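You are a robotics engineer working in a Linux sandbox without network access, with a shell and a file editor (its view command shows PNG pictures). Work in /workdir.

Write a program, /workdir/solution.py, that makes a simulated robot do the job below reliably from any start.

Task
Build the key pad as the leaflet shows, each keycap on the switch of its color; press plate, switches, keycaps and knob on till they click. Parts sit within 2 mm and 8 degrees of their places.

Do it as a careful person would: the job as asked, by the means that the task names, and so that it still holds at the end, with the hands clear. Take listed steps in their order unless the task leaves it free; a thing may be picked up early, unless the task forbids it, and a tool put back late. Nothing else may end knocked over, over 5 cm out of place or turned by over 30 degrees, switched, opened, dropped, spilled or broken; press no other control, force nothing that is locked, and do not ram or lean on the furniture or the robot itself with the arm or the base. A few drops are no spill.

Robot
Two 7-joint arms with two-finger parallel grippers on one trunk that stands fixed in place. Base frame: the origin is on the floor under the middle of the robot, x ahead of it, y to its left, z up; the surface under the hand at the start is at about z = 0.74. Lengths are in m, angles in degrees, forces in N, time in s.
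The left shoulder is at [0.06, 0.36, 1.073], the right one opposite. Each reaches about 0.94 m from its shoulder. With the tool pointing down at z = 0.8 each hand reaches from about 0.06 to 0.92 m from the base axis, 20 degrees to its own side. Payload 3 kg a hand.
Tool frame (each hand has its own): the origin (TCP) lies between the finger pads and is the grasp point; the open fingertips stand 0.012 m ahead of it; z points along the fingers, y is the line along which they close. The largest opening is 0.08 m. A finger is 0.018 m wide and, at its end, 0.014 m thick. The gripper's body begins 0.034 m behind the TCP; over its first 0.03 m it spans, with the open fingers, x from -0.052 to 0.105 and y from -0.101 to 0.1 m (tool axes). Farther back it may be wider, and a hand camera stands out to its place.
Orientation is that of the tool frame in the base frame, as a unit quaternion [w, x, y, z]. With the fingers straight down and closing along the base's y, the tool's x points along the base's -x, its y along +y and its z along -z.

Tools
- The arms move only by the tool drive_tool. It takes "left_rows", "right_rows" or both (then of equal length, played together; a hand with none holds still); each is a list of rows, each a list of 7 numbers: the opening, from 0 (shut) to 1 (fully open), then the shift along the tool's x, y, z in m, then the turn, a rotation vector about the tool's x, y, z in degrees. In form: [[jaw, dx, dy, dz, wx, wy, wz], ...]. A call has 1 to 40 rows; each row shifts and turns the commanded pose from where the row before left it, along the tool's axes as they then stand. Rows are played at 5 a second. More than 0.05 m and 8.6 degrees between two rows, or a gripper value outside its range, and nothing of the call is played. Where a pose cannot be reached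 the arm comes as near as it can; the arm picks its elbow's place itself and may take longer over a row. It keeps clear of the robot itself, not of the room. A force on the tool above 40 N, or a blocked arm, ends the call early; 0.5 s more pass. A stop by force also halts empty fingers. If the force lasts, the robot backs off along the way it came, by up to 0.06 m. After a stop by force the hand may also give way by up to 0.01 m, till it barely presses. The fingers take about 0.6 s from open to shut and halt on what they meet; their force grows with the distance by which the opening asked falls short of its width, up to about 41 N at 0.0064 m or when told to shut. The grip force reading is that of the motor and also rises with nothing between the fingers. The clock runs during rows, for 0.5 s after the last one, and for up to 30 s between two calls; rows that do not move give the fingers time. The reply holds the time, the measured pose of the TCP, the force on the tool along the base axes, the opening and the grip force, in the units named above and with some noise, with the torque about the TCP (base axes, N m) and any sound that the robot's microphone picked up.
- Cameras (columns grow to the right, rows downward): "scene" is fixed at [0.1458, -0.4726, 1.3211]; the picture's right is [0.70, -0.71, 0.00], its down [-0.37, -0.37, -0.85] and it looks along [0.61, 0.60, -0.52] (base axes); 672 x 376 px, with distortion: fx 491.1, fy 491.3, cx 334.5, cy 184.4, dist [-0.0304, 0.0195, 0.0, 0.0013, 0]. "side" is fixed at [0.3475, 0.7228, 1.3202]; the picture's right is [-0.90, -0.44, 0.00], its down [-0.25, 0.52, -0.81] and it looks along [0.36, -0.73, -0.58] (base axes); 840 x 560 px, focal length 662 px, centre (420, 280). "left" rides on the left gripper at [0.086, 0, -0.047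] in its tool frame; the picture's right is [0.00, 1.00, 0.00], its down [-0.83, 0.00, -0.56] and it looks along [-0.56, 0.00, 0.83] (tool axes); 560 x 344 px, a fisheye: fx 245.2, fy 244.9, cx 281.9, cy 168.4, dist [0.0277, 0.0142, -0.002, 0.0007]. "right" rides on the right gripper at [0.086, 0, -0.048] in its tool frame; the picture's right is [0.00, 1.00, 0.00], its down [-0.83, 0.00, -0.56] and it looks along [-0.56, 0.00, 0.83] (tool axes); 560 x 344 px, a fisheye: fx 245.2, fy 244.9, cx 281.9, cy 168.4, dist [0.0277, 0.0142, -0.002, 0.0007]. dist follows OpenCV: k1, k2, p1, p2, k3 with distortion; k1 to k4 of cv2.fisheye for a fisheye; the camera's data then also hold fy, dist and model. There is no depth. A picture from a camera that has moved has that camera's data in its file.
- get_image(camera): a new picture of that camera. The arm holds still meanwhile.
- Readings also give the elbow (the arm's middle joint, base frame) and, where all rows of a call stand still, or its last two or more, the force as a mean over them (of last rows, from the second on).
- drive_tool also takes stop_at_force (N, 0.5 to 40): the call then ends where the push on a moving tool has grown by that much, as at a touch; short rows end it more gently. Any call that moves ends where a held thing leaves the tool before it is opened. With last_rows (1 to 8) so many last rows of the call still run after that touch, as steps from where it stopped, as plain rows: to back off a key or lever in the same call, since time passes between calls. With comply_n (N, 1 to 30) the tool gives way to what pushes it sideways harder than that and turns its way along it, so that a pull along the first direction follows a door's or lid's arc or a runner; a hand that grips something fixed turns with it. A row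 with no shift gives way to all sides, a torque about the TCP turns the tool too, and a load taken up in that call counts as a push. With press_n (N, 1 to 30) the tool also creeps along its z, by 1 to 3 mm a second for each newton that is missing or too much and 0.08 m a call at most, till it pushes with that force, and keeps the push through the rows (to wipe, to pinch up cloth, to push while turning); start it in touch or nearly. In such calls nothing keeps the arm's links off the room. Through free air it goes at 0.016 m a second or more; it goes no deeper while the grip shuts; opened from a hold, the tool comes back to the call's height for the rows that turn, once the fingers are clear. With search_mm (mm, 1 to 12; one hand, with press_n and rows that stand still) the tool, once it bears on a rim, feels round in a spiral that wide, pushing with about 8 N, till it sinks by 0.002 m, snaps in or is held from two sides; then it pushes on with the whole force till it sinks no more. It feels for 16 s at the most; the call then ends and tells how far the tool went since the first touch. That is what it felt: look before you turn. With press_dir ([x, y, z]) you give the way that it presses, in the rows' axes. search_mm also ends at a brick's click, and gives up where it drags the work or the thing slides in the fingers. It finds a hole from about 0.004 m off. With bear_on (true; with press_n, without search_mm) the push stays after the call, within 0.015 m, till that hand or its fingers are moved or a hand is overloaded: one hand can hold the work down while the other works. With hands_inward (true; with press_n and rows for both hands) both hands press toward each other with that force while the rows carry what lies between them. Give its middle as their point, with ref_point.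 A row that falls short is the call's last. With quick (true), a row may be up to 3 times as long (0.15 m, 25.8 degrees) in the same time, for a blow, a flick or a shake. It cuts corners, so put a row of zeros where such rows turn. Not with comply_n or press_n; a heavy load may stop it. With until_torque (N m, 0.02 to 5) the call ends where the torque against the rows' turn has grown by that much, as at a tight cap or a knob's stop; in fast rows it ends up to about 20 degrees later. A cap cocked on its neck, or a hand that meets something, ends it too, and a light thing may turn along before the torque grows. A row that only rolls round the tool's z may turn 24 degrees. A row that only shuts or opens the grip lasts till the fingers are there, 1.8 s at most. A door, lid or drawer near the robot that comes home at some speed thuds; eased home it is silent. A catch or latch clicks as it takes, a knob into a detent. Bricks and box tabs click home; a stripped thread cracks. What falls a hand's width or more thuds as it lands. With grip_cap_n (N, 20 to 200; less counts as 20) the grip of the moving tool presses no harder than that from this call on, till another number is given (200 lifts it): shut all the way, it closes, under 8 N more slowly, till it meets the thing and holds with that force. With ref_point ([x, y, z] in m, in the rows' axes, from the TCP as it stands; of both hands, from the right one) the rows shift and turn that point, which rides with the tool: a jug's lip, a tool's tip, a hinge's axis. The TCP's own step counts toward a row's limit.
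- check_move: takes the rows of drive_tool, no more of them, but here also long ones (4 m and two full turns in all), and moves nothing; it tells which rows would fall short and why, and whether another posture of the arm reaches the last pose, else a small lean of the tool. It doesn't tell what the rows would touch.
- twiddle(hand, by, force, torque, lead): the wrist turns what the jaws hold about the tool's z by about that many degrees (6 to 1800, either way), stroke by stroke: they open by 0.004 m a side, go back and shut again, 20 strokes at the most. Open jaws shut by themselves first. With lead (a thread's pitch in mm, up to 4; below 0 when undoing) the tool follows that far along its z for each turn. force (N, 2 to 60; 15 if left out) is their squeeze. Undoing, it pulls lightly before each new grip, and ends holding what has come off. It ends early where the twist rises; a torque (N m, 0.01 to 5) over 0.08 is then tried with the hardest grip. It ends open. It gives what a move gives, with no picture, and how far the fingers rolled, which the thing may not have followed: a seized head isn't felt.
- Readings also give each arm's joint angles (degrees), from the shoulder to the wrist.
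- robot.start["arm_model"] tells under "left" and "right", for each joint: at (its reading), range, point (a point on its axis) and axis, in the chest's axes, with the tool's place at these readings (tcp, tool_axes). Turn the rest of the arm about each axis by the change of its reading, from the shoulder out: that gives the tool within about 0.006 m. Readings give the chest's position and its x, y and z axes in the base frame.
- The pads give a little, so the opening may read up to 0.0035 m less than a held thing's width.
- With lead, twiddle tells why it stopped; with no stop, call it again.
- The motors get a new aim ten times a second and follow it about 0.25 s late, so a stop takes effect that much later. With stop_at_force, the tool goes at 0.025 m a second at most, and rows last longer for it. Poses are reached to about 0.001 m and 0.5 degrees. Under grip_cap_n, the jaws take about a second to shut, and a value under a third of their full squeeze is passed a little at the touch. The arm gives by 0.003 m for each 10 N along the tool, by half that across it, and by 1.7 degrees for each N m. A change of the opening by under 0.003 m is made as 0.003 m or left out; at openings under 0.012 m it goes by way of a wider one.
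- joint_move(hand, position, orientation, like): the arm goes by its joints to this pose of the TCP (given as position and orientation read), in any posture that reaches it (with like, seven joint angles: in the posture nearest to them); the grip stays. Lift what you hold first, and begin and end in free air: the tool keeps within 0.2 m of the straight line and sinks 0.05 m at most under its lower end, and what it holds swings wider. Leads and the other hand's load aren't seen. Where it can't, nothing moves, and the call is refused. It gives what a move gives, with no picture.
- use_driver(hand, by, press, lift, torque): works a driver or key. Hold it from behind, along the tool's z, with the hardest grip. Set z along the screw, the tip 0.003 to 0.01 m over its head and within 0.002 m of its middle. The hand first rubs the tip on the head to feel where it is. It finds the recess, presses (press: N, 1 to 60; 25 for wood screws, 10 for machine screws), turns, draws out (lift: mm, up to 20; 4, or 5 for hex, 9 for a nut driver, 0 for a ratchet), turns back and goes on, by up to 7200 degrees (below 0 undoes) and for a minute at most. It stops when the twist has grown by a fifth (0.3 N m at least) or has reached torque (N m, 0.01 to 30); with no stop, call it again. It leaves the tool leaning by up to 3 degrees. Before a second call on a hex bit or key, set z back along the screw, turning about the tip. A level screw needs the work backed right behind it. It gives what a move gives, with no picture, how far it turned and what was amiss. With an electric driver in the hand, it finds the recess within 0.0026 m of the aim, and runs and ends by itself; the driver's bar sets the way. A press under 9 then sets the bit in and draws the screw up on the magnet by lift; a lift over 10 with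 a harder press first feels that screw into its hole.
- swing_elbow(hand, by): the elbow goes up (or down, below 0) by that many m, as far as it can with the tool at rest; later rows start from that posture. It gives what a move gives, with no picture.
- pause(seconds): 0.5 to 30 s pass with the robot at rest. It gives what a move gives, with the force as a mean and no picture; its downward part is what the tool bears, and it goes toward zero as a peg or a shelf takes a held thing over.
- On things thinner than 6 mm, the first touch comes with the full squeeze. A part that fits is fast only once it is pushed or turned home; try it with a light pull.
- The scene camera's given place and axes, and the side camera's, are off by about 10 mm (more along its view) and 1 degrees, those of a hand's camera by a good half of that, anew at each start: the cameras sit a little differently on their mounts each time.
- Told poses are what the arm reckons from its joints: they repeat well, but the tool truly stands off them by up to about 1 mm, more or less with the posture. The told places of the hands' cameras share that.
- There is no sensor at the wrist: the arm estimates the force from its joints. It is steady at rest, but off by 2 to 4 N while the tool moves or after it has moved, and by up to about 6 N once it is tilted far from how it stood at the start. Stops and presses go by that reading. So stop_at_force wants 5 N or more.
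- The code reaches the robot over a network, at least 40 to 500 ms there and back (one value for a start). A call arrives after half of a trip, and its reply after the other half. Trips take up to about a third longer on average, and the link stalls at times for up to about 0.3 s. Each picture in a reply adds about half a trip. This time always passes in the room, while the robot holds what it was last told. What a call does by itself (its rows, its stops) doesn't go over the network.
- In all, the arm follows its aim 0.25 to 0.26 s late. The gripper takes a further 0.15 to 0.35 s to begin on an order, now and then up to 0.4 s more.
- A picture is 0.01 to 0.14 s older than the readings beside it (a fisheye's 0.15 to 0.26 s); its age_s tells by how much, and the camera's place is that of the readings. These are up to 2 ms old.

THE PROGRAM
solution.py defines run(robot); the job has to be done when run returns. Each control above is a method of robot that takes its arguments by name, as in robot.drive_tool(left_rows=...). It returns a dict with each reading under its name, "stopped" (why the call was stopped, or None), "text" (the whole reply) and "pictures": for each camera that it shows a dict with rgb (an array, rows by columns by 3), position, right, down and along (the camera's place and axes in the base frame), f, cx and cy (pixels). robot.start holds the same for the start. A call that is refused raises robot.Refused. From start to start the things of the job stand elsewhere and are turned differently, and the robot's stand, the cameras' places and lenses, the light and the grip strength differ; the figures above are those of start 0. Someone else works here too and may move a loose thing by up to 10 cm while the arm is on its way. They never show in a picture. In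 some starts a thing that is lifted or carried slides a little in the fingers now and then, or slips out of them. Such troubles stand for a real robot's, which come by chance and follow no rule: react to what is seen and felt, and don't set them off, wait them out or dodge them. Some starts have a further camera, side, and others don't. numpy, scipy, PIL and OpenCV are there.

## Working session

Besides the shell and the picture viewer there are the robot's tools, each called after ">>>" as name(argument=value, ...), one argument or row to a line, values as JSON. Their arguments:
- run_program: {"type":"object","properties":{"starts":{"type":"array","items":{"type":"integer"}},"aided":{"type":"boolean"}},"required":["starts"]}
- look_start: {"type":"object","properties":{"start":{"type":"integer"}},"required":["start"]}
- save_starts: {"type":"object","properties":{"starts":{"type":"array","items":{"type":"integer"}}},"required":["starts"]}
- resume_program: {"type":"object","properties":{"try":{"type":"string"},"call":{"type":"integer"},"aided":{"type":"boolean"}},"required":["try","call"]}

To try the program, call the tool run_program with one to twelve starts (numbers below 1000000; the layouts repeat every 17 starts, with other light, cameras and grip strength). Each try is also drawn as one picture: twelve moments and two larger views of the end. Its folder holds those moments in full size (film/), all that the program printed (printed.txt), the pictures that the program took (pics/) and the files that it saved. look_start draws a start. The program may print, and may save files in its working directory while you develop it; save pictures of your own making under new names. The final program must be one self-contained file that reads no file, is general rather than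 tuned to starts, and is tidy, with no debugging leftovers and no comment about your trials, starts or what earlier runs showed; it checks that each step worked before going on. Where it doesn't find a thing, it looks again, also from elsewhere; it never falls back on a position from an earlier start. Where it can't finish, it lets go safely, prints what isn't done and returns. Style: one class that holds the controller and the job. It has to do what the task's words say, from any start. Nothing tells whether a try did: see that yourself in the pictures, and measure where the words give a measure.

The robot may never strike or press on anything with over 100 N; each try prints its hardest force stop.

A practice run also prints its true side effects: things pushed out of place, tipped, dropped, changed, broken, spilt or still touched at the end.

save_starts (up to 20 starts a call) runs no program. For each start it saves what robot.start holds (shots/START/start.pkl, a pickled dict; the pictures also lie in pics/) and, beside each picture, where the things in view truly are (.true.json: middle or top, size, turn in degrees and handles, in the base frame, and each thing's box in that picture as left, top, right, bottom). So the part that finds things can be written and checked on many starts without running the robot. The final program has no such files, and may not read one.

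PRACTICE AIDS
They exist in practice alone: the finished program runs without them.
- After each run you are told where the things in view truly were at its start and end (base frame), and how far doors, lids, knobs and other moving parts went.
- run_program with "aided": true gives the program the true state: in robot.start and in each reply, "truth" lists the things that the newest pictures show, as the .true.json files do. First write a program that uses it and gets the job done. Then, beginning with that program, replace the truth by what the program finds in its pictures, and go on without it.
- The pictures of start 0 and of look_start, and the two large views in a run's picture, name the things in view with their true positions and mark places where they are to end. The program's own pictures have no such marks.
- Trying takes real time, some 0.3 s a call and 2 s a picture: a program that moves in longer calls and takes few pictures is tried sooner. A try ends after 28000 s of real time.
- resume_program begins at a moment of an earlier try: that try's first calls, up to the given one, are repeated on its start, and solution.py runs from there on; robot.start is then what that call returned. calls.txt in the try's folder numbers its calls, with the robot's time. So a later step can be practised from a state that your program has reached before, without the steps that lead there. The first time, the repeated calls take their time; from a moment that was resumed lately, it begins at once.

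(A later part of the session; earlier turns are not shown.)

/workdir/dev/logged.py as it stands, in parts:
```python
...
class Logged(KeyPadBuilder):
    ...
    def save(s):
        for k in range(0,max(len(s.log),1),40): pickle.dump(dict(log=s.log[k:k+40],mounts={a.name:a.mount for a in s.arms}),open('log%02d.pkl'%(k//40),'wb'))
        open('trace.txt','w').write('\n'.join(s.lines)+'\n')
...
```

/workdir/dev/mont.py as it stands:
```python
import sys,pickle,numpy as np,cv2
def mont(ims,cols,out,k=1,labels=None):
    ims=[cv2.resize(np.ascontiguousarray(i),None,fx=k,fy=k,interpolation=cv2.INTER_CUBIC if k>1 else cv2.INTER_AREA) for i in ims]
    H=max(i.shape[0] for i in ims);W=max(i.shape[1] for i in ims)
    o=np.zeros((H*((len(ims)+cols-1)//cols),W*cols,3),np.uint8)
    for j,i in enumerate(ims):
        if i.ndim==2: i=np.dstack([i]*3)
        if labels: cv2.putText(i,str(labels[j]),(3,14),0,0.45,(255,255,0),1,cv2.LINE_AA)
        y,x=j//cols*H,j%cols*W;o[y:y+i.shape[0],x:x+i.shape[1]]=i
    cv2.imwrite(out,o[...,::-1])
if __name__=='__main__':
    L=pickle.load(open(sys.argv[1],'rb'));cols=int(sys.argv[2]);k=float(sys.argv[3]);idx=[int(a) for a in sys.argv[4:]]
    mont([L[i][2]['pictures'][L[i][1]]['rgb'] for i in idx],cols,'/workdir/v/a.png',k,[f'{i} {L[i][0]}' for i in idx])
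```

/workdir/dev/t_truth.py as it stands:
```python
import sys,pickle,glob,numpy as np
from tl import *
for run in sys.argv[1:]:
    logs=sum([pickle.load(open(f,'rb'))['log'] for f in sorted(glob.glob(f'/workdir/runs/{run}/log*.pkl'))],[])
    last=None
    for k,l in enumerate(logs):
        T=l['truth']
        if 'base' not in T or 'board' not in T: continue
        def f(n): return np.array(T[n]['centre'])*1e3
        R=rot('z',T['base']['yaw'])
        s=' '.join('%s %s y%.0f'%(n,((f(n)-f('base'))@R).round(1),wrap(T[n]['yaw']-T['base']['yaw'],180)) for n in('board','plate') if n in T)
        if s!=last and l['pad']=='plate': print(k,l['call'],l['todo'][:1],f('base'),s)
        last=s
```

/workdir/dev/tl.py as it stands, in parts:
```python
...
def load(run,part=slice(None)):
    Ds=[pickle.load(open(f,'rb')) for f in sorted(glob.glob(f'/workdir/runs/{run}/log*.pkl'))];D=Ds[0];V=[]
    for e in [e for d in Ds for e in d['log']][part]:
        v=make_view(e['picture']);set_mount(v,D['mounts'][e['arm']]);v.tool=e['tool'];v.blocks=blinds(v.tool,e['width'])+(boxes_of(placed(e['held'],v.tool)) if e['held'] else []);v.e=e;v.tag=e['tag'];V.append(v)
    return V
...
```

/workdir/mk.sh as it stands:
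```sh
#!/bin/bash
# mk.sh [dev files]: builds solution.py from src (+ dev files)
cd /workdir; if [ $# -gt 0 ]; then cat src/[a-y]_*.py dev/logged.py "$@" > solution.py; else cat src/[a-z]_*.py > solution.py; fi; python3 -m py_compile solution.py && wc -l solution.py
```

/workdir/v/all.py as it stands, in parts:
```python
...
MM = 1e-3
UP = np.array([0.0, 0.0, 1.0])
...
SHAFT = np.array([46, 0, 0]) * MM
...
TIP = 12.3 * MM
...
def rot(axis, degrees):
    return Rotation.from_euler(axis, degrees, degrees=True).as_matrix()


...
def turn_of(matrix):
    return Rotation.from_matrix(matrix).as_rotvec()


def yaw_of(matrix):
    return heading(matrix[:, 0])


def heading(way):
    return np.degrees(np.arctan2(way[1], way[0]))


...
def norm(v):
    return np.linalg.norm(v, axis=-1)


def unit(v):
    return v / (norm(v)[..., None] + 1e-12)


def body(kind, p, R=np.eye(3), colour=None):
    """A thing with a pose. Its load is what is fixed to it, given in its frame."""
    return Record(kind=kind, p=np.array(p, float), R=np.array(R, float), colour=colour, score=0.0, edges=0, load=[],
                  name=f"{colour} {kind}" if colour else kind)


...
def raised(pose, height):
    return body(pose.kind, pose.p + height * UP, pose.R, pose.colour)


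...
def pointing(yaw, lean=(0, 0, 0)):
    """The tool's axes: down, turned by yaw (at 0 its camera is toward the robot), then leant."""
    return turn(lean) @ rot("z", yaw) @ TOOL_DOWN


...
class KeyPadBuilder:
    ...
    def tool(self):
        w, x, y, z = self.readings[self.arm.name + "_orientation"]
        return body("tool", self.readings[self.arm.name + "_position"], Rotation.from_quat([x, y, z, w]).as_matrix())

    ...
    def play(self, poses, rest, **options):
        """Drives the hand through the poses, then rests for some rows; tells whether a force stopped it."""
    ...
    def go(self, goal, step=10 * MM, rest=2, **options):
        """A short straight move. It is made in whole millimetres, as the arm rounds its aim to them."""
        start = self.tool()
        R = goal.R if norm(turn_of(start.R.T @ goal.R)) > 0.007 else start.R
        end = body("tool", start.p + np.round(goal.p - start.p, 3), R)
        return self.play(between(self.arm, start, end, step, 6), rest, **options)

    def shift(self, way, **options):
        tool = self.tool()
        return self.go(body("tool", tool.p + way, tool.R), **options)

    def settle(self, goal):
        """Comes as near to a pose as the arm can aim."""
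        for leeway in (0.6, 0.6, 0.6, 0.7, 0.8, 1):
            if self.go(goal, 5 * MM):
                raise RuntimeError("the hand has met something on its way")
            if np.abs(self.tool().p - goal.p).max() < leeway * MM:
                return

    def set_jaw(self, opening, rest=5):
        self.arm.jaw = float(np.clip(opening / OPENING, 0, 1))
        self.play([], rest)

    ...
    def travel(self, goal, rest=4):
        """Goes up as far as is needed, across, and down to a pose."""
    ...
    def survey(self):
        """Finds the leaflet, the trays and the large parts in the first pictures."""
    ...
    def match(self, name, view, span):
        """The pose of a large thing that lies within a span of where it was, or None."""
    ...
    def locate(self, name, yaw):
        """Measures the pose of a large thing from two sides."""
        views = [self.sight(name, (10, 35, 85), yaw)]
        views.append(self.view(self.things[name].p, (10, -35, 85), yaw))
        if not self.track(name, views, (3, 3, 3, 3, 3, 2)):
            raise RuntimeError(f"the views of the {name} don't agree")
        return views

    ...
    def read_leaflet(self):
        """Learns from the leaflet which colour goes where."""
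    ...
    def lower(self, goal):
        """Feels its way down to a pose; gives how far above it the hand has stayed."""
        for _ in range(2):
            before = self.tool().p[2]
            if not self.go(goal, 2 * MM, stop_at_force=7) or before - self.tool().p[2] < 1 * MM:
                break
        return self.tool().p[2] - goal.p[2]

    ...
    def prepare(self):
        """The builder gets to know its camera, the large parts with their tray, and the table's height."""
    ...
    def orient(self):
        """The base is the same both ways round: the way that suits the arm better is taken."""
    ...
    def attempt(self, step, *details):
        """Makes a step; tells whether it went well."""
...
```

View /workdir/v/f.png

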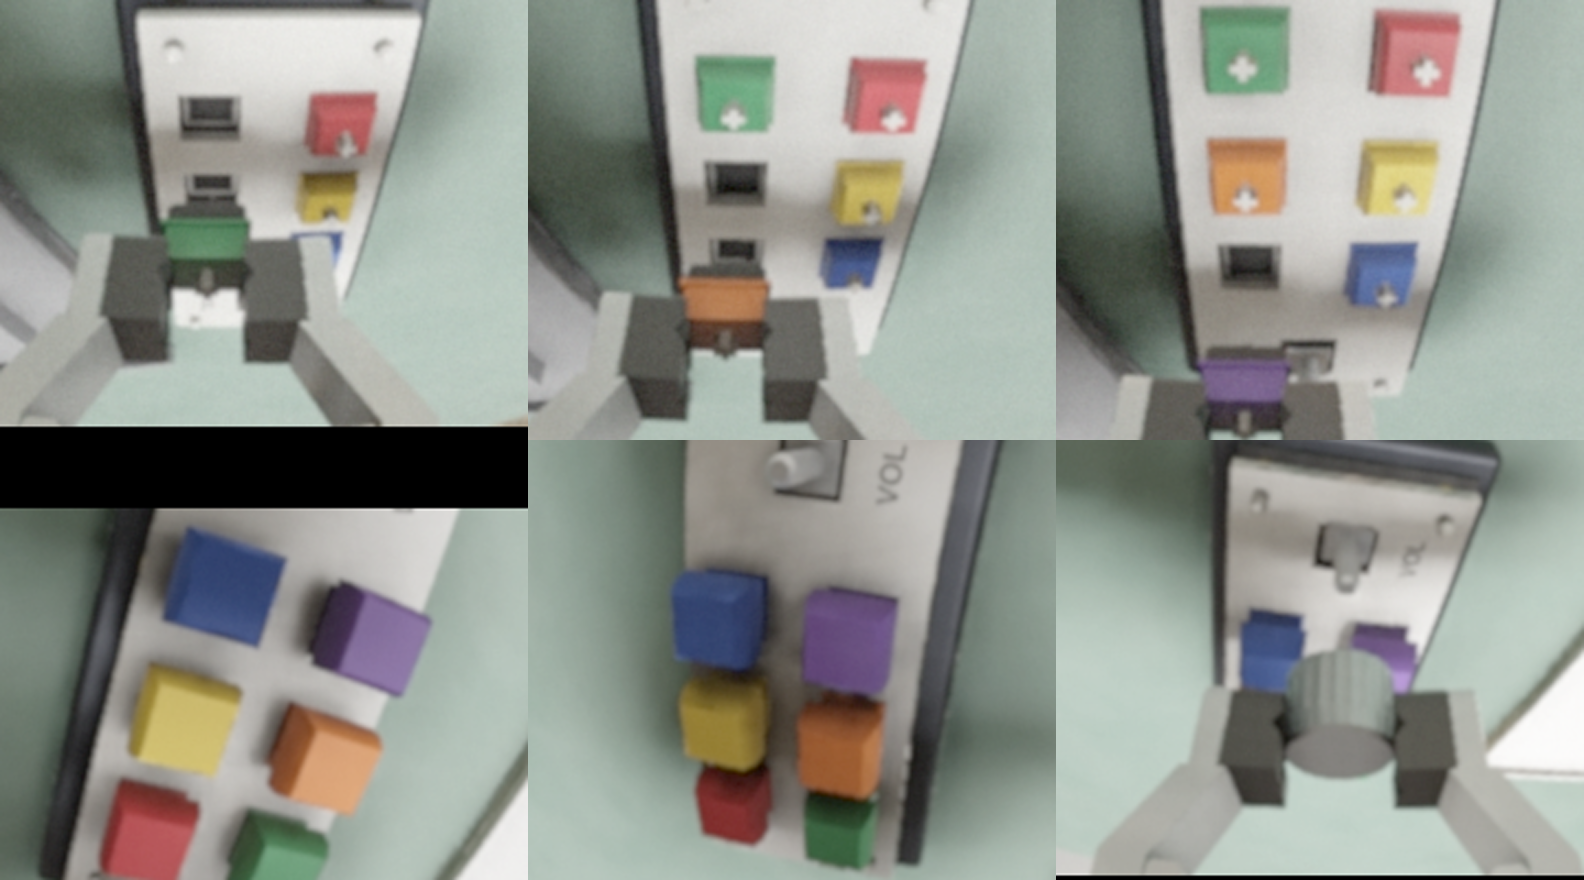

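```bash
cd /workdir; ls runs | grep -E '^05[0-5]'; for r in $(ls runs | grep -E '^05[0-3]'); do echo == $r; head -c 900 runs/$r/printed.txt; head -30 runs/$r/trace.txt 2>/dev/null| sed -E 's/ +/ /g' | cut -c1-120 | grep ' \. ' | head -14; done
```

```text
050_start8
051_start8
052_start8
053_start8
054_start3
055_start3
== 050_start8
0 2.6 [-0.81  0.65  3.57] board-base [ 4. -2. 15.] plate z [0.762, 0.769] t1
1 2.5 [-3.21 -0.34  9.63] board-base [ 4. -2. 15.] plate z [0.762, 0.769] t2
2 2.7 [-5.41 -1.01 14.04] board-base [ 4. -2. 15.] plate z [0.763, 0.769] t1
3 2.6 [-2.48 -0.78  6.78] board-base [ 4. -2. 15.] plate z [0.762, 0.769] t2
4 2.8 [0.  0.7 1.7] board-base [ 3. -2. 15.] plate z [0.763, 0.769] t1
5 2.6 [-0.52  1.23  6.38] board-base [ 3. -2. 15.] plate z [0.762, 0.769] t2
6 2.7 [-3.34  0.48 12.8 ] board-base [ 3. -2. 15.] plate z [0.763, 0.769] t1
7 2.7 [-2.6  -0.54  7.72] board-base [ 3. -2. 15.] plate z [0.763, 0.769] t1
== 051_start8
0 778.5 [ 0.01 -0.14  0.71] 0 board-base [ 1.  0. 16.] [0.758, 0.781] plate [ 0.  0. 10.] z [0.763, 0.766] t0
1 778.3 [ 0.17 -0.09  2.51] 0 board-base [ 1.  0. 16.] [0.758, 0.781] plate [ 0.  0. 10.] z [0.763, 0.766] t0
2 778.2 [-0.53 -0.35  5.43] 0 board-base [ 1.  0. 16.] [0.758, 0.781] plate [ 0.  0. 10.] z [0.763, 0.766] t0
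3 778.1 [-1.27 -0.53  7.54] 0 board-base [ 1.  0. 16.] [0.758, 0.781] plate [ 1.  0. 10.] z [0.763, 0.766] t0
4 778.1 [-0.42  0.3   8.97] 0 board-base [ 1.  0. 16.] [0.758, 0.781] plate [ 1.  0. 10.] z [0.763, 0.766] t0
5 778.0 [-1.24  0.08 10.9 ] 0 board-base [ 1.  0. 16.] [0.758, 0.781] plate [ 1.  0. 10.] z [0.763, 0.766] t0
6 778.0 [-2.2  -0.26 13.05] 0 board-base [ 1.  0. 16.] [0.758, 0.781] plate [ 1.  0. 10.] z [0.763, 0.766] t0
7 778.0 [-3.02 -0.57 14.91] 0 board-base [ 1.  0. 16.] [0.758, 0.781] plate [ 1.  0. 10.] z [0.763, 0.766] t0
8 778.0 [-3.05 -0.58== 052_start8
2mm 778.3 [-0.2  -0.29  2.57] 0.0 0 board-base [ 1.  0. 16.] plate t0 
2mm 778.2 [-1.17 -0.63  7.13] 0.0 0 board-base [ 1.  0. 16.] plate t0 
2mm 778.1 [-3.64 -1.71 11.59] 0.0 0 board-base [ 1.  0. 16.] plate t0 
2mm 779.3 [-2.49  0.   15.5 ] 0.0 0 board-base [ 4. -2. 15.] plate t2 
== 053_start8
(0, 1) 778.0 [-4.31 -0.69 16.55] 0 board-base [ 1.  0. 16.] plate t0 
(0, 1) 778.1 [-3.34 -0.49 14.96] 0 board-base [ 1.  0. 16.] plate t0 
(-26, 2) 778.1 [-4.62 -2.69 11.39] 0 board-base [ 1.  0. 16.] plate t0 
(-26, 2) 777.9 [-4.86 -2.61 13.94] 0 board-base [ 0.  0. 16.] plate t0 
(-26, 8) 778.0 [-4.65 -1.59 10.88] 0 board-base [ 0.  0. 16.] plate t0 
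(22, 2) 778.1 [-5.75 -2.85 12.24] 0 board-base [ 0.  0. 16.] plate t0 
(22, 2) 778.1 [-5.13 -2.97 12.45] 0 board-base [ 0.  0. 16.] plate t0 
(0, 2) 778.1 [-6.04 -2.11 15.21] 0 board-base [ 0.  0. 16.] plate t0 
(0, 2) 777.8 [-5.72 -1.48 12.61] 0 board-base [ 0.  0. 16.] plate t0 
```

```bash
cd /workdir; cat dev/mkres.py; ls dev; cat dev/x32.py; cat dev/ed.py
```

```text
"""mkres.py run picture-index|c<call> script.py : builds solution.py that restores the logged state; prints the call to resume from"""
import sys,pickle,base64,subprocess,zlib
run,k,script=sys.argv[1:4]
import glob
L=[e for f in sorted(glob.glob(f'/workdir/runs/{run}/log*.pkl')) for e in pickle.load(open(f,'rb'))['log']]
e=[x for x in L if x['call']<=int(k[1:])][-1] if k[0]=='c' else L[int(k)]
st={a:e.get(a) for a in 'things held pad colours todo arms builder arm'.split()}
open('/workdir/v/state.py','w').write('''
STATE=%r
def restore(robot):
    import base64,zlib
    e=pickle.loads(zlib.decompress(base64.b64decode(STATE)));s=Logged(robot)
    s.things=e['things'];s.pad=e['pad'];s.colours=e['colours'];s.todo=e['todo']
    for a in s.arms:
        a.mount[:],a.level,a.jaw=e['arms'][a.name]
        if a.name==e['builder']: s.builder=a
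        else: s.helper=a
    for a in s.arms:
        s.arm=a;s.look()
    s.arm=[a for a in s.arms if a.name==e['arm']][0];s.arm.held=e['held']
    return s
def run(robot):
    s=restore(robot)
    try: script(s)
    except Exception: traceback.print_exc(limit=-3)
    finally: s.save();print('calls',s.robot.n,'todo',s.todo[:2])
'''%base64.b64encode(zlib.compress(pickle.dumps(st))).decode())
subprocess.run(['/workdir/mk.sh','/workdir/v/state.py',script]);print('call',e['call'],'t',e['t'],e['tag'])
ba.py
ba2.py
ba3.py
cam.py
ed.py
fake.py
feel.py
fit0.py
lf.py
logged.py
mkres.py
mont.py
shape.py
shape2.py
sp.py
t_all.py
t_b.py
t_b2.py
t_cal.py
t_cal2.py
t_cal3.py
t_cands.py
t_col.py
t_crop.py
t_dbg.py
t_drag.py
t_enc.py
t_ev.py
t_far.py
t_far2.py
t_far3.py
t_far4.py
t_gh.py
t_hand.py
t_id.py
t_ik.py
t_knob.py
t_l3.py
t_last.py
t_map.py
t_map2.py
t_mask.py
t_parts.py
t_parts2.py
t_pic.py
t_plan.py
t_plan2.py
t_prof.py
t_roll.py
t_scan.py
t_scans.py
t_search.py
t_search2.py
t_shove.py
t_slips.py
t_sock.py
t_start.py
t_tmp.py
t_tr.py
t_tray.py
t_truth.py
t_why.py
tl.py
tr.sh
x1.py
x10.py
x11.py
x12.py
x13.py
x14.py
x15.py
x16.py
x17.py
x18.py
x2.py
x20.py
x21.py
x22.py
x23.py
x24.py
x25.py
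x3.py
x30.py
x31.py
x32.py
x33.py
x4.py
x40.py
x42.py
x43.py
x44.py
x45.py
x5.py
x6.py
x7.py
x8.py
x8h.py
x9.py
x_base.py
xlib.py
def script(s):
    s.cap=260;name=s.todo[0]
    while name in s.todo and s.spent[name]<PATIENCE:
        s.spent[name]+=1;s.attempt(s.advance,s.todo[0])
def sub(f,a,b):
    f={'a':'src/a_geom.py','b':'src/b_search.py','c':'src/c_parts.py','d':'src/d_space.py','e':'src/e_move.py','f':'src/f_look.py','g':'src/g_grasp.py','h':'src/h_job.py','L':'dev/logged.py'}.get(f,f)
    f='/workdir/'+f;s=open(f).read();assert s.count(a)==1,(f,a,s.count(a));open(f,'w').write(s.replace(a,b))
def between(f,a,b,new):
    f={'a':'src/a_geom.py','b':'src/b_search.py','c':'src/c_parts.py','d':'src/d_space.py','e':'src/e_move.py','f':'src/f_look.py','g':'src/g_grasp.py','h':'src/h_job.py','L':'dev/logged.py'}.get(f,f)
    f='/workdir/'+f;s=open(f).read();i=s.index(a);j=s.index(b,i+1) if b else len(s);open(f,'w').write(s[:i]+new+s[j:])
```

```bash
cd /workdir/dev; cat > t_tmp.py <<'E'
from tl import *
import pickle,os,re
def L(run): return sum([pickle.load(open(f,'rb'))['log'] for f in sorted(glob.glob(f'/workdir/runs/{run}/log*.pkl'))],[])
for run in sorted(os.listdir('/workdir/runs')):
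    if not re.match('037|041|049|061|067',run): continue
    l=[e for e in L(run) if e['pad']=='plate' and 'board' in e['truth']]
    if not l: continue
    P=[];O=[]
    for e in l:
        T=e['truth'];b=np.array(T['base']['centre']);R=rot('z',T['board']['yaw']);o=(np.array(T['board']['centre'])-b)@R*1e3
        if o[2]<15.5: break
        k=(tuple(b),T['base']['yaw'],tuple(T['board']['centre']))
        if not P or k!=P[-1]: P.append(k);O.append(o)
    p=np.array([k[0] for k in P])*1e3
    print(run,'GLITCH' if o[2]<15.5 else '      ',e['todo'][:1],'n',len(P),'drift',(p[-1]-p[0])[:2],'yaw',P[0][1],P[-1][1],'off',np.mean(O,0)[:2].round(2))
E
python3 t_tmp.py
```

```text
037_start0 GLITCH ['green keycap'] n 6 drift [4. 1.] yaw -152.0 -153.0 off [ 0.22 -0.3 ]
037_start1        ['purple switch'] n 5 drift [2. 0.] yaw -10.0 -10.0 off [-0.1   0.59]
037_start10        ['green keycap'] n 13 drift [14.  4.] yaw 152.0 149.0 off [0.2  0.11]
037_start12        ['green keycap'] n 18 drift [ 0. 15.] yaw 13.0 20.0 off [ 0.07 -0.18]
037_start14        ['knob'] n 12 drift [-8. -2.] yaw -83.0 -86.0 off [-0.02 -0.24]
037_start3        ['green switch'] n 4 drift [3. 2.] yaw -102.0 -103.0 off [-0.06  0.24]
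037_start5        ['knob'] n 12 drift [-7. -1.] yaw 101.0 101.0 off [0.26 0.04]
037_start9        ['green keycap'] n 19 drift [-2.  7.] yaw -90.0 -85.0 off [ 0.36 -0.01]
041_start4        ['knob'] n 12 drift [9. 4.] yaw 173.0 171.0 off [0.07 0.09]
041_start6        ['yellow keycap'] n 8 drift [6. 0.] yaw -74.0 -74.0 off [0.31 0.17]
041_start7        ['knob'] n 9 drift [4. 6.] yaw -29.0 -30.0 off [-0.16  0.29]
049_start11        ['orange keycap'] n 7 drift [-5. -2.] yaw -64.0 -65.0 off [ 0.26 -0.13]
049_start13        ['purple keycap'] n 10 drift [5. 7.] yaw 159.0 160.0 off [0.15 0.17]
049_start15        ['knob'] n 13 drift [0. 1.] yaw -111.0 -111.0 off [ 0.15 -0.19]
049_start16 GLITCH ['blue switch'] n 1 drift [0. 0.] yaw -172.0 -172.0 off [0. 0.]
049_start17        ['knob'] n 19 drift [ 22. -16.] yaw -153.0 -160.0 off [0.29 0.1 ]
061_start11        ['orange keycap'] n 8 drift [-4.  0.] yaw -65.0 -65.0 off [ 0.34 -0.16]
061_start13 GLITCH ['orange switch'] n 2 drift [1. 1.] yaw 159.0 159.0 off [-0.18  0.47]
061_start19        ['knob'] n 9 drift [ 1. -2.] yaw -30.0 -30.0 off [ 0.15 -0.04]
061_start23        ['orange keycap'] n 10 drift [-1. -2.] yaw -74.0 -74.0 off [-0.33  0.3 ]
061_start25        ['knob'] n 7 drift [-1.  1.] yaw -34.0 -34.0 off [-0.2   0.55]
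061_start27        ['knob'] n 10 drift [4. 1.] yaw 151.0 150.0 off [0.22 0.01]
067_start18        ['knob'] n 12 drift [1. 0.] yaw -10.0 -11.0 off [0.23 0.13]
067_start22        ['knob'] n 14 drift [-1. -1.] yaw 101.0 100.0 off [ 0.39 -0.22]
067_start29        ['knob'] n 11 drift [2. 1.] yaw 13.0 13.0 off [-0.35 -0.29]
067_start33 GLITCH ['knob'] n 10 drift [ 5. -2.] yaw -172.0 -173.0 off [-0.15 -0.38]
067_start34        ['knob'] n 7 drift [-3.  3.] yaw -152.0 -150.0 off [-0.06  0.2 ]
```

```bash
cd /workdir
cat > dev/x50.py <<'E'
def boff(s):
    T=s.truth;o=(np.array(T['board']['centre'])-T['base']['centre'])@rot('z',T['board']['yaw'])*1e3
    return o
def cycles(s,n,tag):
    for blk in range(n):
        s.locate('plate',heading(s.things['plate'].p-s.arm.shoulder))
        if boff(s)[2]<15.5: print(tag,'GLITCH silent',blk,boff(s));return True
        pad=s.things['plate'];x=(-39,13,-13)[blk%3] if not any(p.kind=='switch' for p in pad.load) else 13
        R=min((pointing(yaw_of(pad.R)+sw) for sw in(0,180)),key=lambda R:norm(turn_of(R.T@s.tool().R)))
        pose=body('tool',pad.p+pad.R@np.array([x,0,0])*MM+TIP*UP,R)
        s.arm.jaw=0;s.travel(raised(pose,20*MM),rest=6);s.settle(raised(pose,4*MM));s.lower(raised(pose,-3*MM));s.shift(2*MM*UP)
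        t=s.tool();out=unit((t.p-s.arm.shoulder)*[1,1,0])
        for c in range(8):
            P=[]
            for k in range(1,7): P+=[body('tool',t.p-2*k*MM*UP+np.round(out*MM*(k//2.6),3),t.R)]*2
            P+=[body('tool',t.p-k*MM*UP,t.R) for k in(7,3,0,0,0)]
            s.play(P*2,0)
            if s.pops:
                s.shift(30*MM*UP);s.locate('plate',heading(s.things['plate'].p-s.arm.shoulder));print(tag,'POP block',blk,'call',c,boff(s));return True
        s.shift(30*MM*UP)
    print(tag,'ok',boff(s),end='; ')
def nudge(s,a):
    s.locate('plate',heading(s.things['plate'].p-s.arm.shoulder));pad=s.things['plate'];way=pad.R@rot('z',a)[:,0]
    R=min((pointing(yaw_of(pad.R)+sw) for sw in(0,180)),key=lambda R:norm(turn_of(R.T@s.tool().R)))
    pose=body('tool',pad.p+pad.R@SHAFT+(9*MM+TIP)*UP,R);s.arm.jaw=.2
    s.travel(raised(pose,25*MM),rest=6);s.go(pose,3*MM);s.set_jaw(0);s.shift(way*3*MM,step=MM);s.set_jaw(.016);s.shift(25*MM*UP)
def run(robot):
    s=Logged(robot)
    try:
        s.survey();s.prepare();s.read_leaflet();s.orient()
        s.todo=["board","plate"]+[f"{c} switch" for c in s.colours]
        while 'plate' in s.todo and s.robot.n<250: s.attempt(s.advance,s.todo[0])
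        print('yaw %.0f'%yaw_of(s.things['plate'].R),end=' ')
        if cycles(s,3,'plain'): return
        for a in(0,180,90):
            nudge(s,a)
            if cycles(s,2,'n%d'%a): return
        while len(s.todo)>5 and s.robot.n<600: s.attempt(s.advance,s.todo[0])
        cycles(s,3,'switch')
    except Exception: traceback.print_exc(limit=-2)
    finally: s.save();print('calls',s.robot.n,'t',s.readings['t'])
E
./mk.sh dev/x50.py
```

```text
1998 solution.py
```

>>> run_program(
  starts=[20,26,28,16,13,0,8,2],
  aided=true,
)

```text
start 20: the program ran to its end; ended at 1355 s after 449 calls; force stops 0; side effects: none; picture: runs/069_start20/film.png
truly, at the start (base frame, m): pad base middle [0.72, 0.118, 0.754], turned -87.0 degrees; pad circuit board middle [0.746, 0.308, 0.768], turned -92.0 degrees; switch plate middle [0.651, 0.312, 0.757], turned -92.0 degrees; red switch middle [0.607, -0.064, 0.752], turned 87.0 degrees; yellow switch middle [0.615, -0.125, 0.752], turned -90.0 degrees; blue switch middle [0.658, -0.161, 0.752], turned -8.0 degrees; green switch middle [0.646, -0.045, 0.752], turned -38.0 degrees; orange switch middle [0.684, 0.009, 0.748], turned 90.0 degrees; purple switch middle [0.615, -0.081, 0.752], turned -90.0 degrees; red keycap middle [0.608, -0.156, 0.749], turned -7.0 degrees; yellow keycap middle [0.685, -0.082, 0.749], turned 14.0 degrees; blue keycap middle [0.739, -0.026, 0.749], turned 11.0 degrees; green keycap middle [0.722, -0.096, 0.749], turned 85.0 degrees; orange keycap middle [0.677, -0.126, 0.749], turned -29.0 degrees; purple keycap middle [0.68, -0.045, 0.749], turned -165.0 degrees; volume knob middle [0.733, -0.162, 0.752], turned 115.0 degrees
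truly, at the end (base frame, m): pad base middle [0.739, 0.108, 0.754], turned -87.0 degrees; pad circuit board middle [0.74, 0.108, 0.77], turned -87.0 degrees; switch plate middle [0.739, 0.108, 0.763], turned -87.0 degrees; red switch middle [0.752, 0.148, 0.768], turned 93.0 degrees; yellow switch middle [0.615, -0.125, 0.752], turned -90.0 degrees; blue switch middle [0.658, -0.161, 0.752], turned -8.0 degrees; green switch middle [0.646, -0.045, 0.752], turned -38.0 degrees; orange switch middle [0.684, 0.009, 0.748], turned 90.0 degrees; purple switch middle [0.615, -0.081, 0.752], turned -90.0 degrees; red keycap middle [0.608, -0.156, 0.749], turned -7.0 degrees; yellow keycap middle [0.685, -0.082, 0.749], turned 14.0 degrees; blue keycap middle [0.739, -0.026, 0.749], turned 11.0 degrees; green keycap middle [0.722, -0.096, 0.749], turned 85.0 degrees; orange keycap middle [0.677, -0.126, 0.749], turned -29.0 degrees; purple keycap middle [0.68, -0.045, 0.749], turned -165.0 degrees; volume knob middle [0.733, -0.162, 0.752], turned 115.0 degrees
yaw -87 plain ok [ 0.05  1.   16.  ]; n0 ok [ 0.  0. 16.]; n180 ok [ 0.  0. 16.]; n90 ok [ 0.03  1.   16.  ]; switch ok [ 0.05  1.   16.  ]; calls 449 t 1354.7

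start 26: the program ran to its end; ended at 1086 s after 372 calls; force stops 1, the hardest at 101 N; side effects: none; picture: runs/069_start26/film.png
truly, at the start (base frame, m): pad base middle [0.714, -0.223, 0.754], turned -90.0 degrees; pad circuit board middle [0.667, -0.479, 0.767], turned 55.0 degrees; switch plate middle [0.758, -0.416, 0.757], turned 89.0 degrees; red switch middle [0.737, -0.019, 0.752], turned 90.0 degrees; yellow switch middle [0.642, 0.055, 0.752], turned -91.0 degrees; blue switch middle [0.78, -0.017, 0.752], turned 8.0 degrees; green switch middle [0.73, 0.014, 0.752], turned 70.0 degrees; orange switch middle [0.826, 0.077, 0.749], turned 54.0 degrees; purple switch middle [0.746, 0.07, 0.752], turned 141.0 degrees; red keycap middle [0.686, -0.019, 0.749], turned 90.0 degrees; yellow keycap middle [0.768, 0.021, 0.749], turned 92.0 degrees; blue keycap middle [0.638, -0.063, 0.749], turned 90.0 degrees; green keycap middle [0.791, -0.078, 0.749], turned 23.0 degrees; orange keycap middle [0.686, 0.025, 0.749], turned 90.0 degrees; purple keycap middle [0.725, -0.08, 0.749], turned 62.0 degrees; volume knob middle [0.71, 0.063, 0.752], turned 90.0 degrees
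truly, at the end (base frame, m): pad base middle [0.73, -0.219, 0.754], turned -89.0 degrees; pad circuit board middle [0.729, -0.221, 0.769], turned 91.0 degrees; switch plate middle [0.73, -0.219, 0.763], turned 91.0 degrees; red switch middle [0.715, -0.258, 0.768], turned 91.0 degrees; yellow switch middle [0.642, 0.055, 0.752], turned -91.0 degrees; blue switch middle [0.78, -0.017, 0.752], turned 8.0 degrees; green switch middle [0.73, 0.014, 0.752], turned 70.0 degrees; orange switch middle [0.826, 0.077, 0.749], turned 54.0 degrees; purple switch middle [0.746, 0.07, 0.752], turned 141.0 degrees; red keycap middle [0.686, -0.019, 0.749], turned 90.0 degrees; yellow keycap middle [0.768, 0.021, 0.749], turned 92.0 degrees; blue keycap middle [0.638, -0.063, 0.749], turned 90.0 degrees; green keycap middle [0.791, -0.078, 0.749], turned 23.0 degrees; orange keycap middle [0.686, 0.025, 0.749], turned 90.0 degrees; purple keycap middle [0.725, -0.08, 0.749], turned 62.0 degrees; volume knob middle [0.71, 0.063, 0.752], turned 90.0 degrees
yaw 90 plain ok [-1. -0. 16.]; n0 ok [ 1.   -0.02 16.  ]; n180 ok [-1.    0.02 16.  ]; n90 ok [-1.98  1.03 15.  ]; switch GLITCH silent 0 [-1.98  1.03 15.  ]
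calls 372 t 1085.4

start 28: the program ran to its end; ended at 1531 s after 487 calls; force stops 0; side effects: none; picture: runs/069_start28/film.png
truly, at the start (base frame, m): pad base middle [0.704, -0.112, 0.754], turned -64.0 degrees; pad circuit board middle [0.664, -0.3, 0.768], turned 90.0 degrees; switch plate middle [0.759, -0.299, 0.757], turned 90.0 degrees; red switch middle [0.738, 0.051, 0.752], turned 136.0 degrees; yellow switch middle [0.739, 0.163, 0.752], turned 70.0 degrees; blue switch middle [0.726, 0.086, 0.752], turned 1.0 degrees; green switch middle [0.826, 0.023, 0.749], turned -120.0 degrees; orange switch middle [0.792, 0.172, 0.752], turned -22.0 degrees; purple switch middle [0.786, 0.04, 0.752], turned -2.0 degrees; red keycap middle [0.638, 0.023, 0.749], turned -96.0 degrees; yellow keycap middle [0.638, 0.125, 0.749], turned 90.0 degrees; blue keycap middle [0.593, 0.164, 0.745], turned 4.0 degrees; green keycap middle [0.728, 0.019, 0.749], turned -4.0 degrees; orange keycap middle [0.701, 0.122, 0.749], turned -41.0 degrees; purple keycap middle [0.686, 0.037, 0.749], turned 90.0 degrees; volume knob middle [0.777, 0.076, 0.752], turned -90.0 degrees
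truly, at the end (base frame, m): pad base middle [0.721, -0.104, 0.754], turned -63.0 degrees; pad circuit board middle [0.721, -0.104, 0.77], turned 117.0 degrees; switch plate middle [0.721, -0.104, 0.763], turned 117.0 degrees; red switch middle [0.726, -0.146, 0.768], turned -153.0 degrees; yellow switch middle [0.739, 0.163, 0.752], turned 70.0 degrees; blue switch middle [0.726, 0.086, 0.752], turned 1.0 degrees; green switch middle [0.826, 0.023, 0.749], turned -121.0 degrees; orange switch middle [0.792, 0.172, 0.752], turned -22.0 degrees; purple switch middle [0.786, 0.04, 0.752], turned -2.0 degrees; red keycap middle [0.638, 0.023, 0.749], turned -96.0 degrees; yellow keycap middle [0.638, 0.125, 0.749], turned 90.0 degrees; blue keycap middle [0.593, 0.164, 0.745], turned 4.0 degrees; green keycap middle [0.728, 0.019, 0.749], turned -4.0 degrees; orange keycap middle [0.701, 0.122, 0.749], turned -41.0 degrees; purple keycap middle [0.686, 0.037, 0.749], turned 90.0 degrees; volume knob middle [0.777, 0.076, 0.752], turned -90.0 degrees
yaw 115 plain ok [ 0.44  0.9  16.  ]; n0 ok [ 0.46 -1.34 16.  ]; n180 ok [-0.89  0.45 16.  ]; n90 ok [-0.88  0.47 16.  ]; switch ok [ 0.  0. 16.]; calls 487 t 1531.1

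start 16: the program ran to its end; ended at 1264 s after 405 calls; force stops 0; side effects: none; picture: runs/069_start16/film.png
truly, at the start (base frame, m): pad base middle [0.669, -0.141, 0.754], turned -172.0 degrees; pad circuit board middle [0.592, -0.442, 0.765], turned 26.0 degrees; switch plate middle [0.703, -0.368, 0.757], turned 87.0 degrees; red switch middle [0.657, 0.069, 0.752], turned -11.0 degrees; yellow switch middle [0.545, 0.089, 0.749], turned -105.0 degrees; blue switch middle [0.739, 0.032, 0.752], turned 36.0 degrees; green switch middle [0.622, 0.117, 0.752], turned -77.0 degrees; orange switch middle [0.701, -0.025, 0.752], turned -42.0 degrees; purple switch middle [0.718, 0.145, 0.749], turned 106.0 degrees; red keycap middle [0.603, 0.065, 0.749], turned -5.0 degrees; yellow keycap middle [0.741, 0.077, 0.749], turned 21.0 degrees; blue keycap middle [0.631, 0.025, 0.749], turned -61.0 degrees; green keycap middle [0.64, -0.028, 0.749], turned -38.0 degrees; orange keycap middle [0.658, 0.119, 0.749], turned 72.0 degrees; purple keycap middle [0.545, 0.011, 0.745], turned -1.0 degrees; volume knob middle [0.695, 0.078, 0.752], turned -107.0 degrees
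truly, at the end (base frame, m): pad base middle [0.687, -0.136, 0.754], turned -171.0 degrees; pad circuit board middle [0.687, -0.136, 0.77], turned -171.0 degrees; switch plate middle [0.687, -0.136, 0.763], turned -171.0 degrees; red switch middle [0.728, -0.144, 0.768], turned -171.0 degrees; yellow switch middle [0.545, 0.09, 0.749], turned -105.0 degrees; blue switch middle [0.739, 0.032, 0.752], turned 36.0 degrees; green switch middle [0.622, 0.117, 0.752], turned -77.0 degrees; orange switch middle [0.701, -0.025, 0.752], turned -42.0 degrees; purple switch middle [0.718, 0.145, 0.749], turned 106.0 degrees; red keycap middle [0.603, 0.065, 0.749], turned -5.0 degrees; yellow keycap middle [0.741, 0.077, 0.749], turned 21.0 degrees; blue keycap middle [0.631, 0.025, 0.749], turned -61.0 degrees; green keycap middle [0.64, -0.028, 0.749], turned -38.0 degrees; orange keycap middle [0.658, 0.119, 0.749], turned 72.0 degrees; purple keycap middle [0.545, 0.011, 0.745], turned -1.0 degrees; volume knob middle [0.695, 0.078, 0.752], turned -107.0 degrees
yaw -172 plain ok [ 0.85 -1.13 16.  ]; n0 ok [ 0.99 -0.14 16.  ]; n180 ok [-0.99  0.14 16.  ]; n90 ok [ 0.16  0.99 16.  ]; switch ok [ 0.  0. 16.]; calls 405 t 1263.4

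start 13: the program ran to its end; ended at 1387 s after 461 calls; force stops 0; side effects: none; picture: runs/069_start13/film.png
truly, at the start (base frame, m): pad base middle [0.698, -0.241, 0.754], turned 159.0 degrees; pad circuit board middle [0.651, -0.433, 0.766], turned 173.0 degrees; switch plate middle [0.759, -0.415, 0.757], turned 91.0 degrees; red switch middle [0.789, -0.028, 0.752], turned 178.0 degrees; yellow switch middle [0.785, 0.025, 0.752], turned 90.0 degrees; blue switch middle [0.598, -0.101, 0.748], turned -38.0 degrees; green switch middle [0.696, -0.013, 0.752], turned -177.0 degrees; orange switch middle [0.755, -0.068, 0.752], turned -66.0 degrees; purple switch middle [0.748, 0.069, 0.752], turned 2.0 degrees; red keycap middle [0.638, -0.026, 0.749], turned 72.0 degrees; yellow keycap middle [0.625, 0.057, 0.749], turned -94.0 degrees; blue keycap middle [0.638, -0.063, 0.749], turned 90.0 degrees; green keycap middle [0.79, 0.061, 0.749], turned -155.0 degrees; orange keycap middle [0.797, -0.072, 0.749], turned -21.0 degrees; purple keycap middle [0.686, -0.063, 0.749], turned 90.0 degrees; volume knob middle [0.749, -0.021, 0.752], turned -176.0 degrees
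truly, at the end (base frame, m): pad base middle [0.718, -0.237, 0.754], turned 159.0 degrees; pad circuit board middle [0.718, -0.236, 0.77], turned -21.0 degrees; switch plate middle [0.718, -0.237, 0.763], turned -21.0 degrees; red switch middle [0.687, -0.209, 0.768], turned 69.0 degrees; yellow switch middle [0.785, 0.025, 0.752], turned 90.0 degrees; blue switch middle [0.598, -0.101, 0.748], turned -38.0 degrees; green switch middle [0.696, -0.013, 0.752], turned -177.0 degrees; orange switch middle [0.756, -0.068, 0.752], turned -66.0 degrees; purple switch middle [0.748, 0.069, 0.752], turned 2.0 degrees; red keycap middle [0.638, -0.026, 0.749], turned 72.0 degrees; yellow keycap middle [0.625, 0.057, 0.749], turned -94.0 degrees; blue keycap middle [0.639, -0.063, 0.749], turned 90.0 degrees; green keycap middle [0.79, 0.061, 0.749], turned -155.0 degrees; orange keycap middle [0.798, -0.072, 0.749], turned -21.0 degrees; purple keycap middle [0.687, -0.063, 0.749], turned 90.0 degrees; volume knob middle [0.749, -0.021, 0.752], turned -176.0 degrees
yaw -21 plain ok [ 0.  0. 16.]; n0 ok [ 0.  0. 16.]; n180 ok [-0.93 -0.37 16.  ]; n90 ok [-0.36  0.93 16.  ]; switch ok [-0.36  0.93 16.  ]; calls 461 t 1387.0

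start 0: the program ran to its end; ended at 1398 s after 457 calls; force stops 0; side effects: none; picture: runs/069_start0/film.png
truly, at the start (base frame, m): pad base middle [0.651, 0.102, 0.754], turned -152.0 degrees; pad circuit board middle [0.735, 0.304, 0.768], turned -105.0 degrees; switch plate middle [0.643, 0.328, 0.757], turned -105.0 degrees; red switch middle [0.648, -0.072, 0.752], turned 47.0 degrees; yellow switch middle [0.737, -0.028, 0.752], turned -27.0 degrees; blue switch middle [0.882, -0.189, 0.748], turned 142.0 degrees; green switch middle [0.65, -0.033, 0.752], turned -176.0 degrees; orange switch middle [0.684, -0.037, 0.752], turned -94.0 degrees; purple switch middle [0.574, -0.118, 0.748], turned -18.0 degrees; red keycap middle [0.76, -0.09, 0.749], turned 170.0 degrees; yellow keycap middle [0.762, -0.125, 0.749], turned -90.0 degrees; blue keycap middle [0.736, -0.167, 0.749], turned 76.0 degrees; green keycap middle [0.662, -0.123, 0.749], turned -113.0 degrees; orange keycap middle [0.647, -0.166, 0.749], turned 104.0 degrees; purple keycap middle [0.722, -0.124, 0.749], turned -35.0 degrees; volume knob middle [0.616, -0.126, 0.752], turned -19.0 degrees
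truly, at the end (base frame, m): pad base middle [0.67, 0.095, 0.754], turned -153.0 degrees; pad circuit board middle [0.67, 0.095, 0.77], turned -153.0 degrees; switch plate middle [0.67, 0.095, 0.763], turned -153.0 degrees; red switch middle [0.711, 0.099, 0.768], turned -63.0 degrees; yellow switch middle [0.737, -0.028, 0.752], turned -27.0 degrees; blue switch middle [0.882, -0.189, 0.748], turned 142.0 degrees; green switch middle [0.65, -0.033, 0.752], turned -176.0 degrees; orange switch middle [0.684, -0.037, 0.752], turned -94.0 degrees; purple switch middle [0.574, -0.118, 0.748], turned -18.0 degrees; red keycap middle [0.76, -0.09, 0.749], turned 170.0 degrees; yellow keycap middle [0.762, -0.125, 0.749], turned -90.0 degrees; blue keycap middle [0.736, -0.167, 0.749], turned 76.0 degrees; green keycap middle [0.662, -0.123, 0.749], turned -113.0 degrees; orange keycap middle [0.647, -0.166, 0.749], turned 104.0 degrees; purple keycap middle [0.722, -0.124, 0.749], turned -35.0 degrees; volume knob middle [0.616, -0.126, 0.752], turned -19.0 degrees
yaw -152 plain ok [ 0.  0. 16.]; n0 ok [ 0.45  0.89 16.  ]; n180 ok [ 0.  0. 16.]; n90 ok [ 0.  0. 16.]; switch ok [ 0.  0. 16.]; calls 457 t 1397.7

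start 8: the program ran to its end; ended at 1372 s after 449 calls; force stops 0; side effects: none; picture: runs/069_start8/film.png
truly, at the start (base frame, m): pad base middle [0.67, -0.168, 0.754], turned -34.0 degrees; pad circuit board middle [0.604, -0.359, 0.768], turned 94.0 degrees; switch plate middle [0.699, -0.352, 0.757], turned 94.0 degrees; red switch middle [0.726, 0.031, 0.752], turned -69.0 degrees; yellow switch middle [0.574, 0.025, 0.752], turned 60.0 degrees; blue switch middle [0.606, 0.12, 0.752], turned -3.0 degrees; green switch middle [0.735, -0.013, 0.752], turned 90.0 degrees; orange switch middle [0.704, 0.066, 0.752], turned -27.0 degrees; purple switch middle [0.706, 0.113, 0.752], turned 121.0 degrees; red keycap middle [0.743, 0.118, 0.749], turned 129.0 degrees; yellow keycap middle [0.675, -0.027, 0.749], turned -36.0 degrees; blue keycap middle [0.588, -0.013, 0.749], turned 90.0 degrees; green keycap middle [0.772, -0.055, 0.745], turned 94.0 degrees; orange keycap middle [0.683, 0.013, 0.749], turned 51.0 degrees; purple keycap middle [0.636, -0.013, 0.749], turned 90.0 degrees; volume knob middle [0.72, -0.071, 0.748], turned -58.0 degrees
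truly, at the end (base frame, m): pad base middle [0.689, -0.162, 0.754], turned -35.0 degrees; pad circuit board middle [0.689, -0.161, 0.77], turned -35.0 degrees; switch plate middle [0.689, -0.162, 0.763], turned -35.0 degrees; red switch middle [0.666, -0.127, 0.768], turned -34.0 degrees; yellow switch middle [0.574, 0.025, 0.752], turned 60.0 degrees; blue switch middle [0.606, 0.12, 0.752], turned -3.0 degrees; green switch middle [0.706, -0.021, 0.752], turned 90.0 degrees; orange switch middle [0.704, 0.066, 0.752], turned -27.0 degrees; purple switch middle [0.706, 0.113, 0.752], turned 121.0 degrees; red keycap middle [0.743, 0.118, 0.749], turned 129.0 degrees; yellow keycap middle [0.675, -0.027, 0.749], turned -36.0 degrees; blue keycap middle [0.588, -0.013, 0.749], turned 90.0 degrees; green keycap middle [0.772, -0.055, 0.745], turned 94.0 degrees; orange keycap middle [0.683, 0.013, 0.749], turned 51.0 degrees; purple keycap middle [0.636, -0.013, 0.749], turned 90.0 degrees; volume knob middle [0.72, -0.071, 0.748], turned -58.0 degrees
yaw -33 plain ok [-0.56  0.83 16.  ]; n0 ok [ 0.57 -0.82 16.  ]; n180 ok [ 0.  0. 16.]; n90 ok [ 0.  0. 16.]; switch ok [-0.57  0.82 16.  ]; calls 449 t 1372.2

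start 2: the program ran to its end; ended at 932 s after 297 calls; force stops 0; side effects: none; picture: runs/069_start2/film.png
truly, at the start (base frame, m): pad base middle [0.667, 0.123, 0.754], turned -30.0 degrees; pad circuit board middle [0.745, 0.308, 0.767], turned 49.0 degrees; switch plate middle [0.64, 0.329, 0.757], turned -91.0 degrees; red switch middle [0.8, 0.004, 0.748], turned -34.0 degrees; yellow switch middle [0.639, -0.155, 0.752], turned 155.0 degrees; blue switch middle [0.805, -0.185, 0.748], turned 155.0 degrees; green switch middle [0.595, -0.055, 0.752], turned 2.0 degrees; orange switch middle [0.606, -0.104, 0.752], turned 84.0 degrees; purple switch middle [0.72, -0.129, 0.752], turned 122.0 degrees; red keycap middle [0.602, -0.155, 0.749], turned -9.0 degrees; yellow keycap middle [0.776, -0.144, 0.749], turned 27.0 degrees; blue keycap middle [0.781, -0.038, 0.749], turned 0.0 degrees; green keycap middle [0.659, -0.033, 0.749], turned -125.0 degrees; orange keycap middle [0.808, -0.087, 0.745], turned -3.0 degrees; purple keycap middle [0.725, -0.048, 0.749], turned 89.0 degrees; volume knob middle [0.657, -0.108, 0.752], turned -114.0 degrees
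truly, at the end (base frame, m): pad base middle [0.68, 0.117, 0.754], turned -30.0 degrees; pad circuit board middle [0.682, 0.117, 0.769], turned -30.0 degrees; switch plate middle [0.68, 0.117, 0.763], turned -30.0 degrees; red switch middle [0.8, 0.004, 0.748], turned -34.0 degrees; yellow switch middle [0.639, -0.155, 0.752], turned 155.0 degrees; blue switch middle [0.805, -0.185, 0.748], turned 155.0 degrees; green switch middle [0.595, -0.055, 0.752], turned 2.0 degrees; orange switch middle [0.606, -0.104, 0.752], turned 84.0 degrees; purple switch middle [0.72, -0.129, 0.752], turned 122.0 degrees; red keycap middle [0.602, -0.155, 0.749], turned -9.0 degrees; yellow keycap middle [0.776, -0.144, 0.749], turned 27.0 degrees; blue keycap middle [0.781, -0.038, 0.749], turned 0.0 degrees; green keycap middle [0.659, -0.033, 0.749], turned -125.0 degrees; orange keycap middle [0.808, -0.087, 0.745], turned -3.0 degrees; purple keycap middle [0.725, -0.048, 0.749], turned 89.0 degrees; volume knob middle [0.657, -0.108, 0.752], turned -114.0 degrees
40 board has slipped out of the fingers.
yaw -30 plain ok [ 0.  0. 16.]; n0 ok [ 0.87  0.5  16.  ]; n180 ok [ 0.  0. 16.]; n90 GLITCH silent 1 [ 1.73  1.   15.  ]
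calls 297 t 931.5
```

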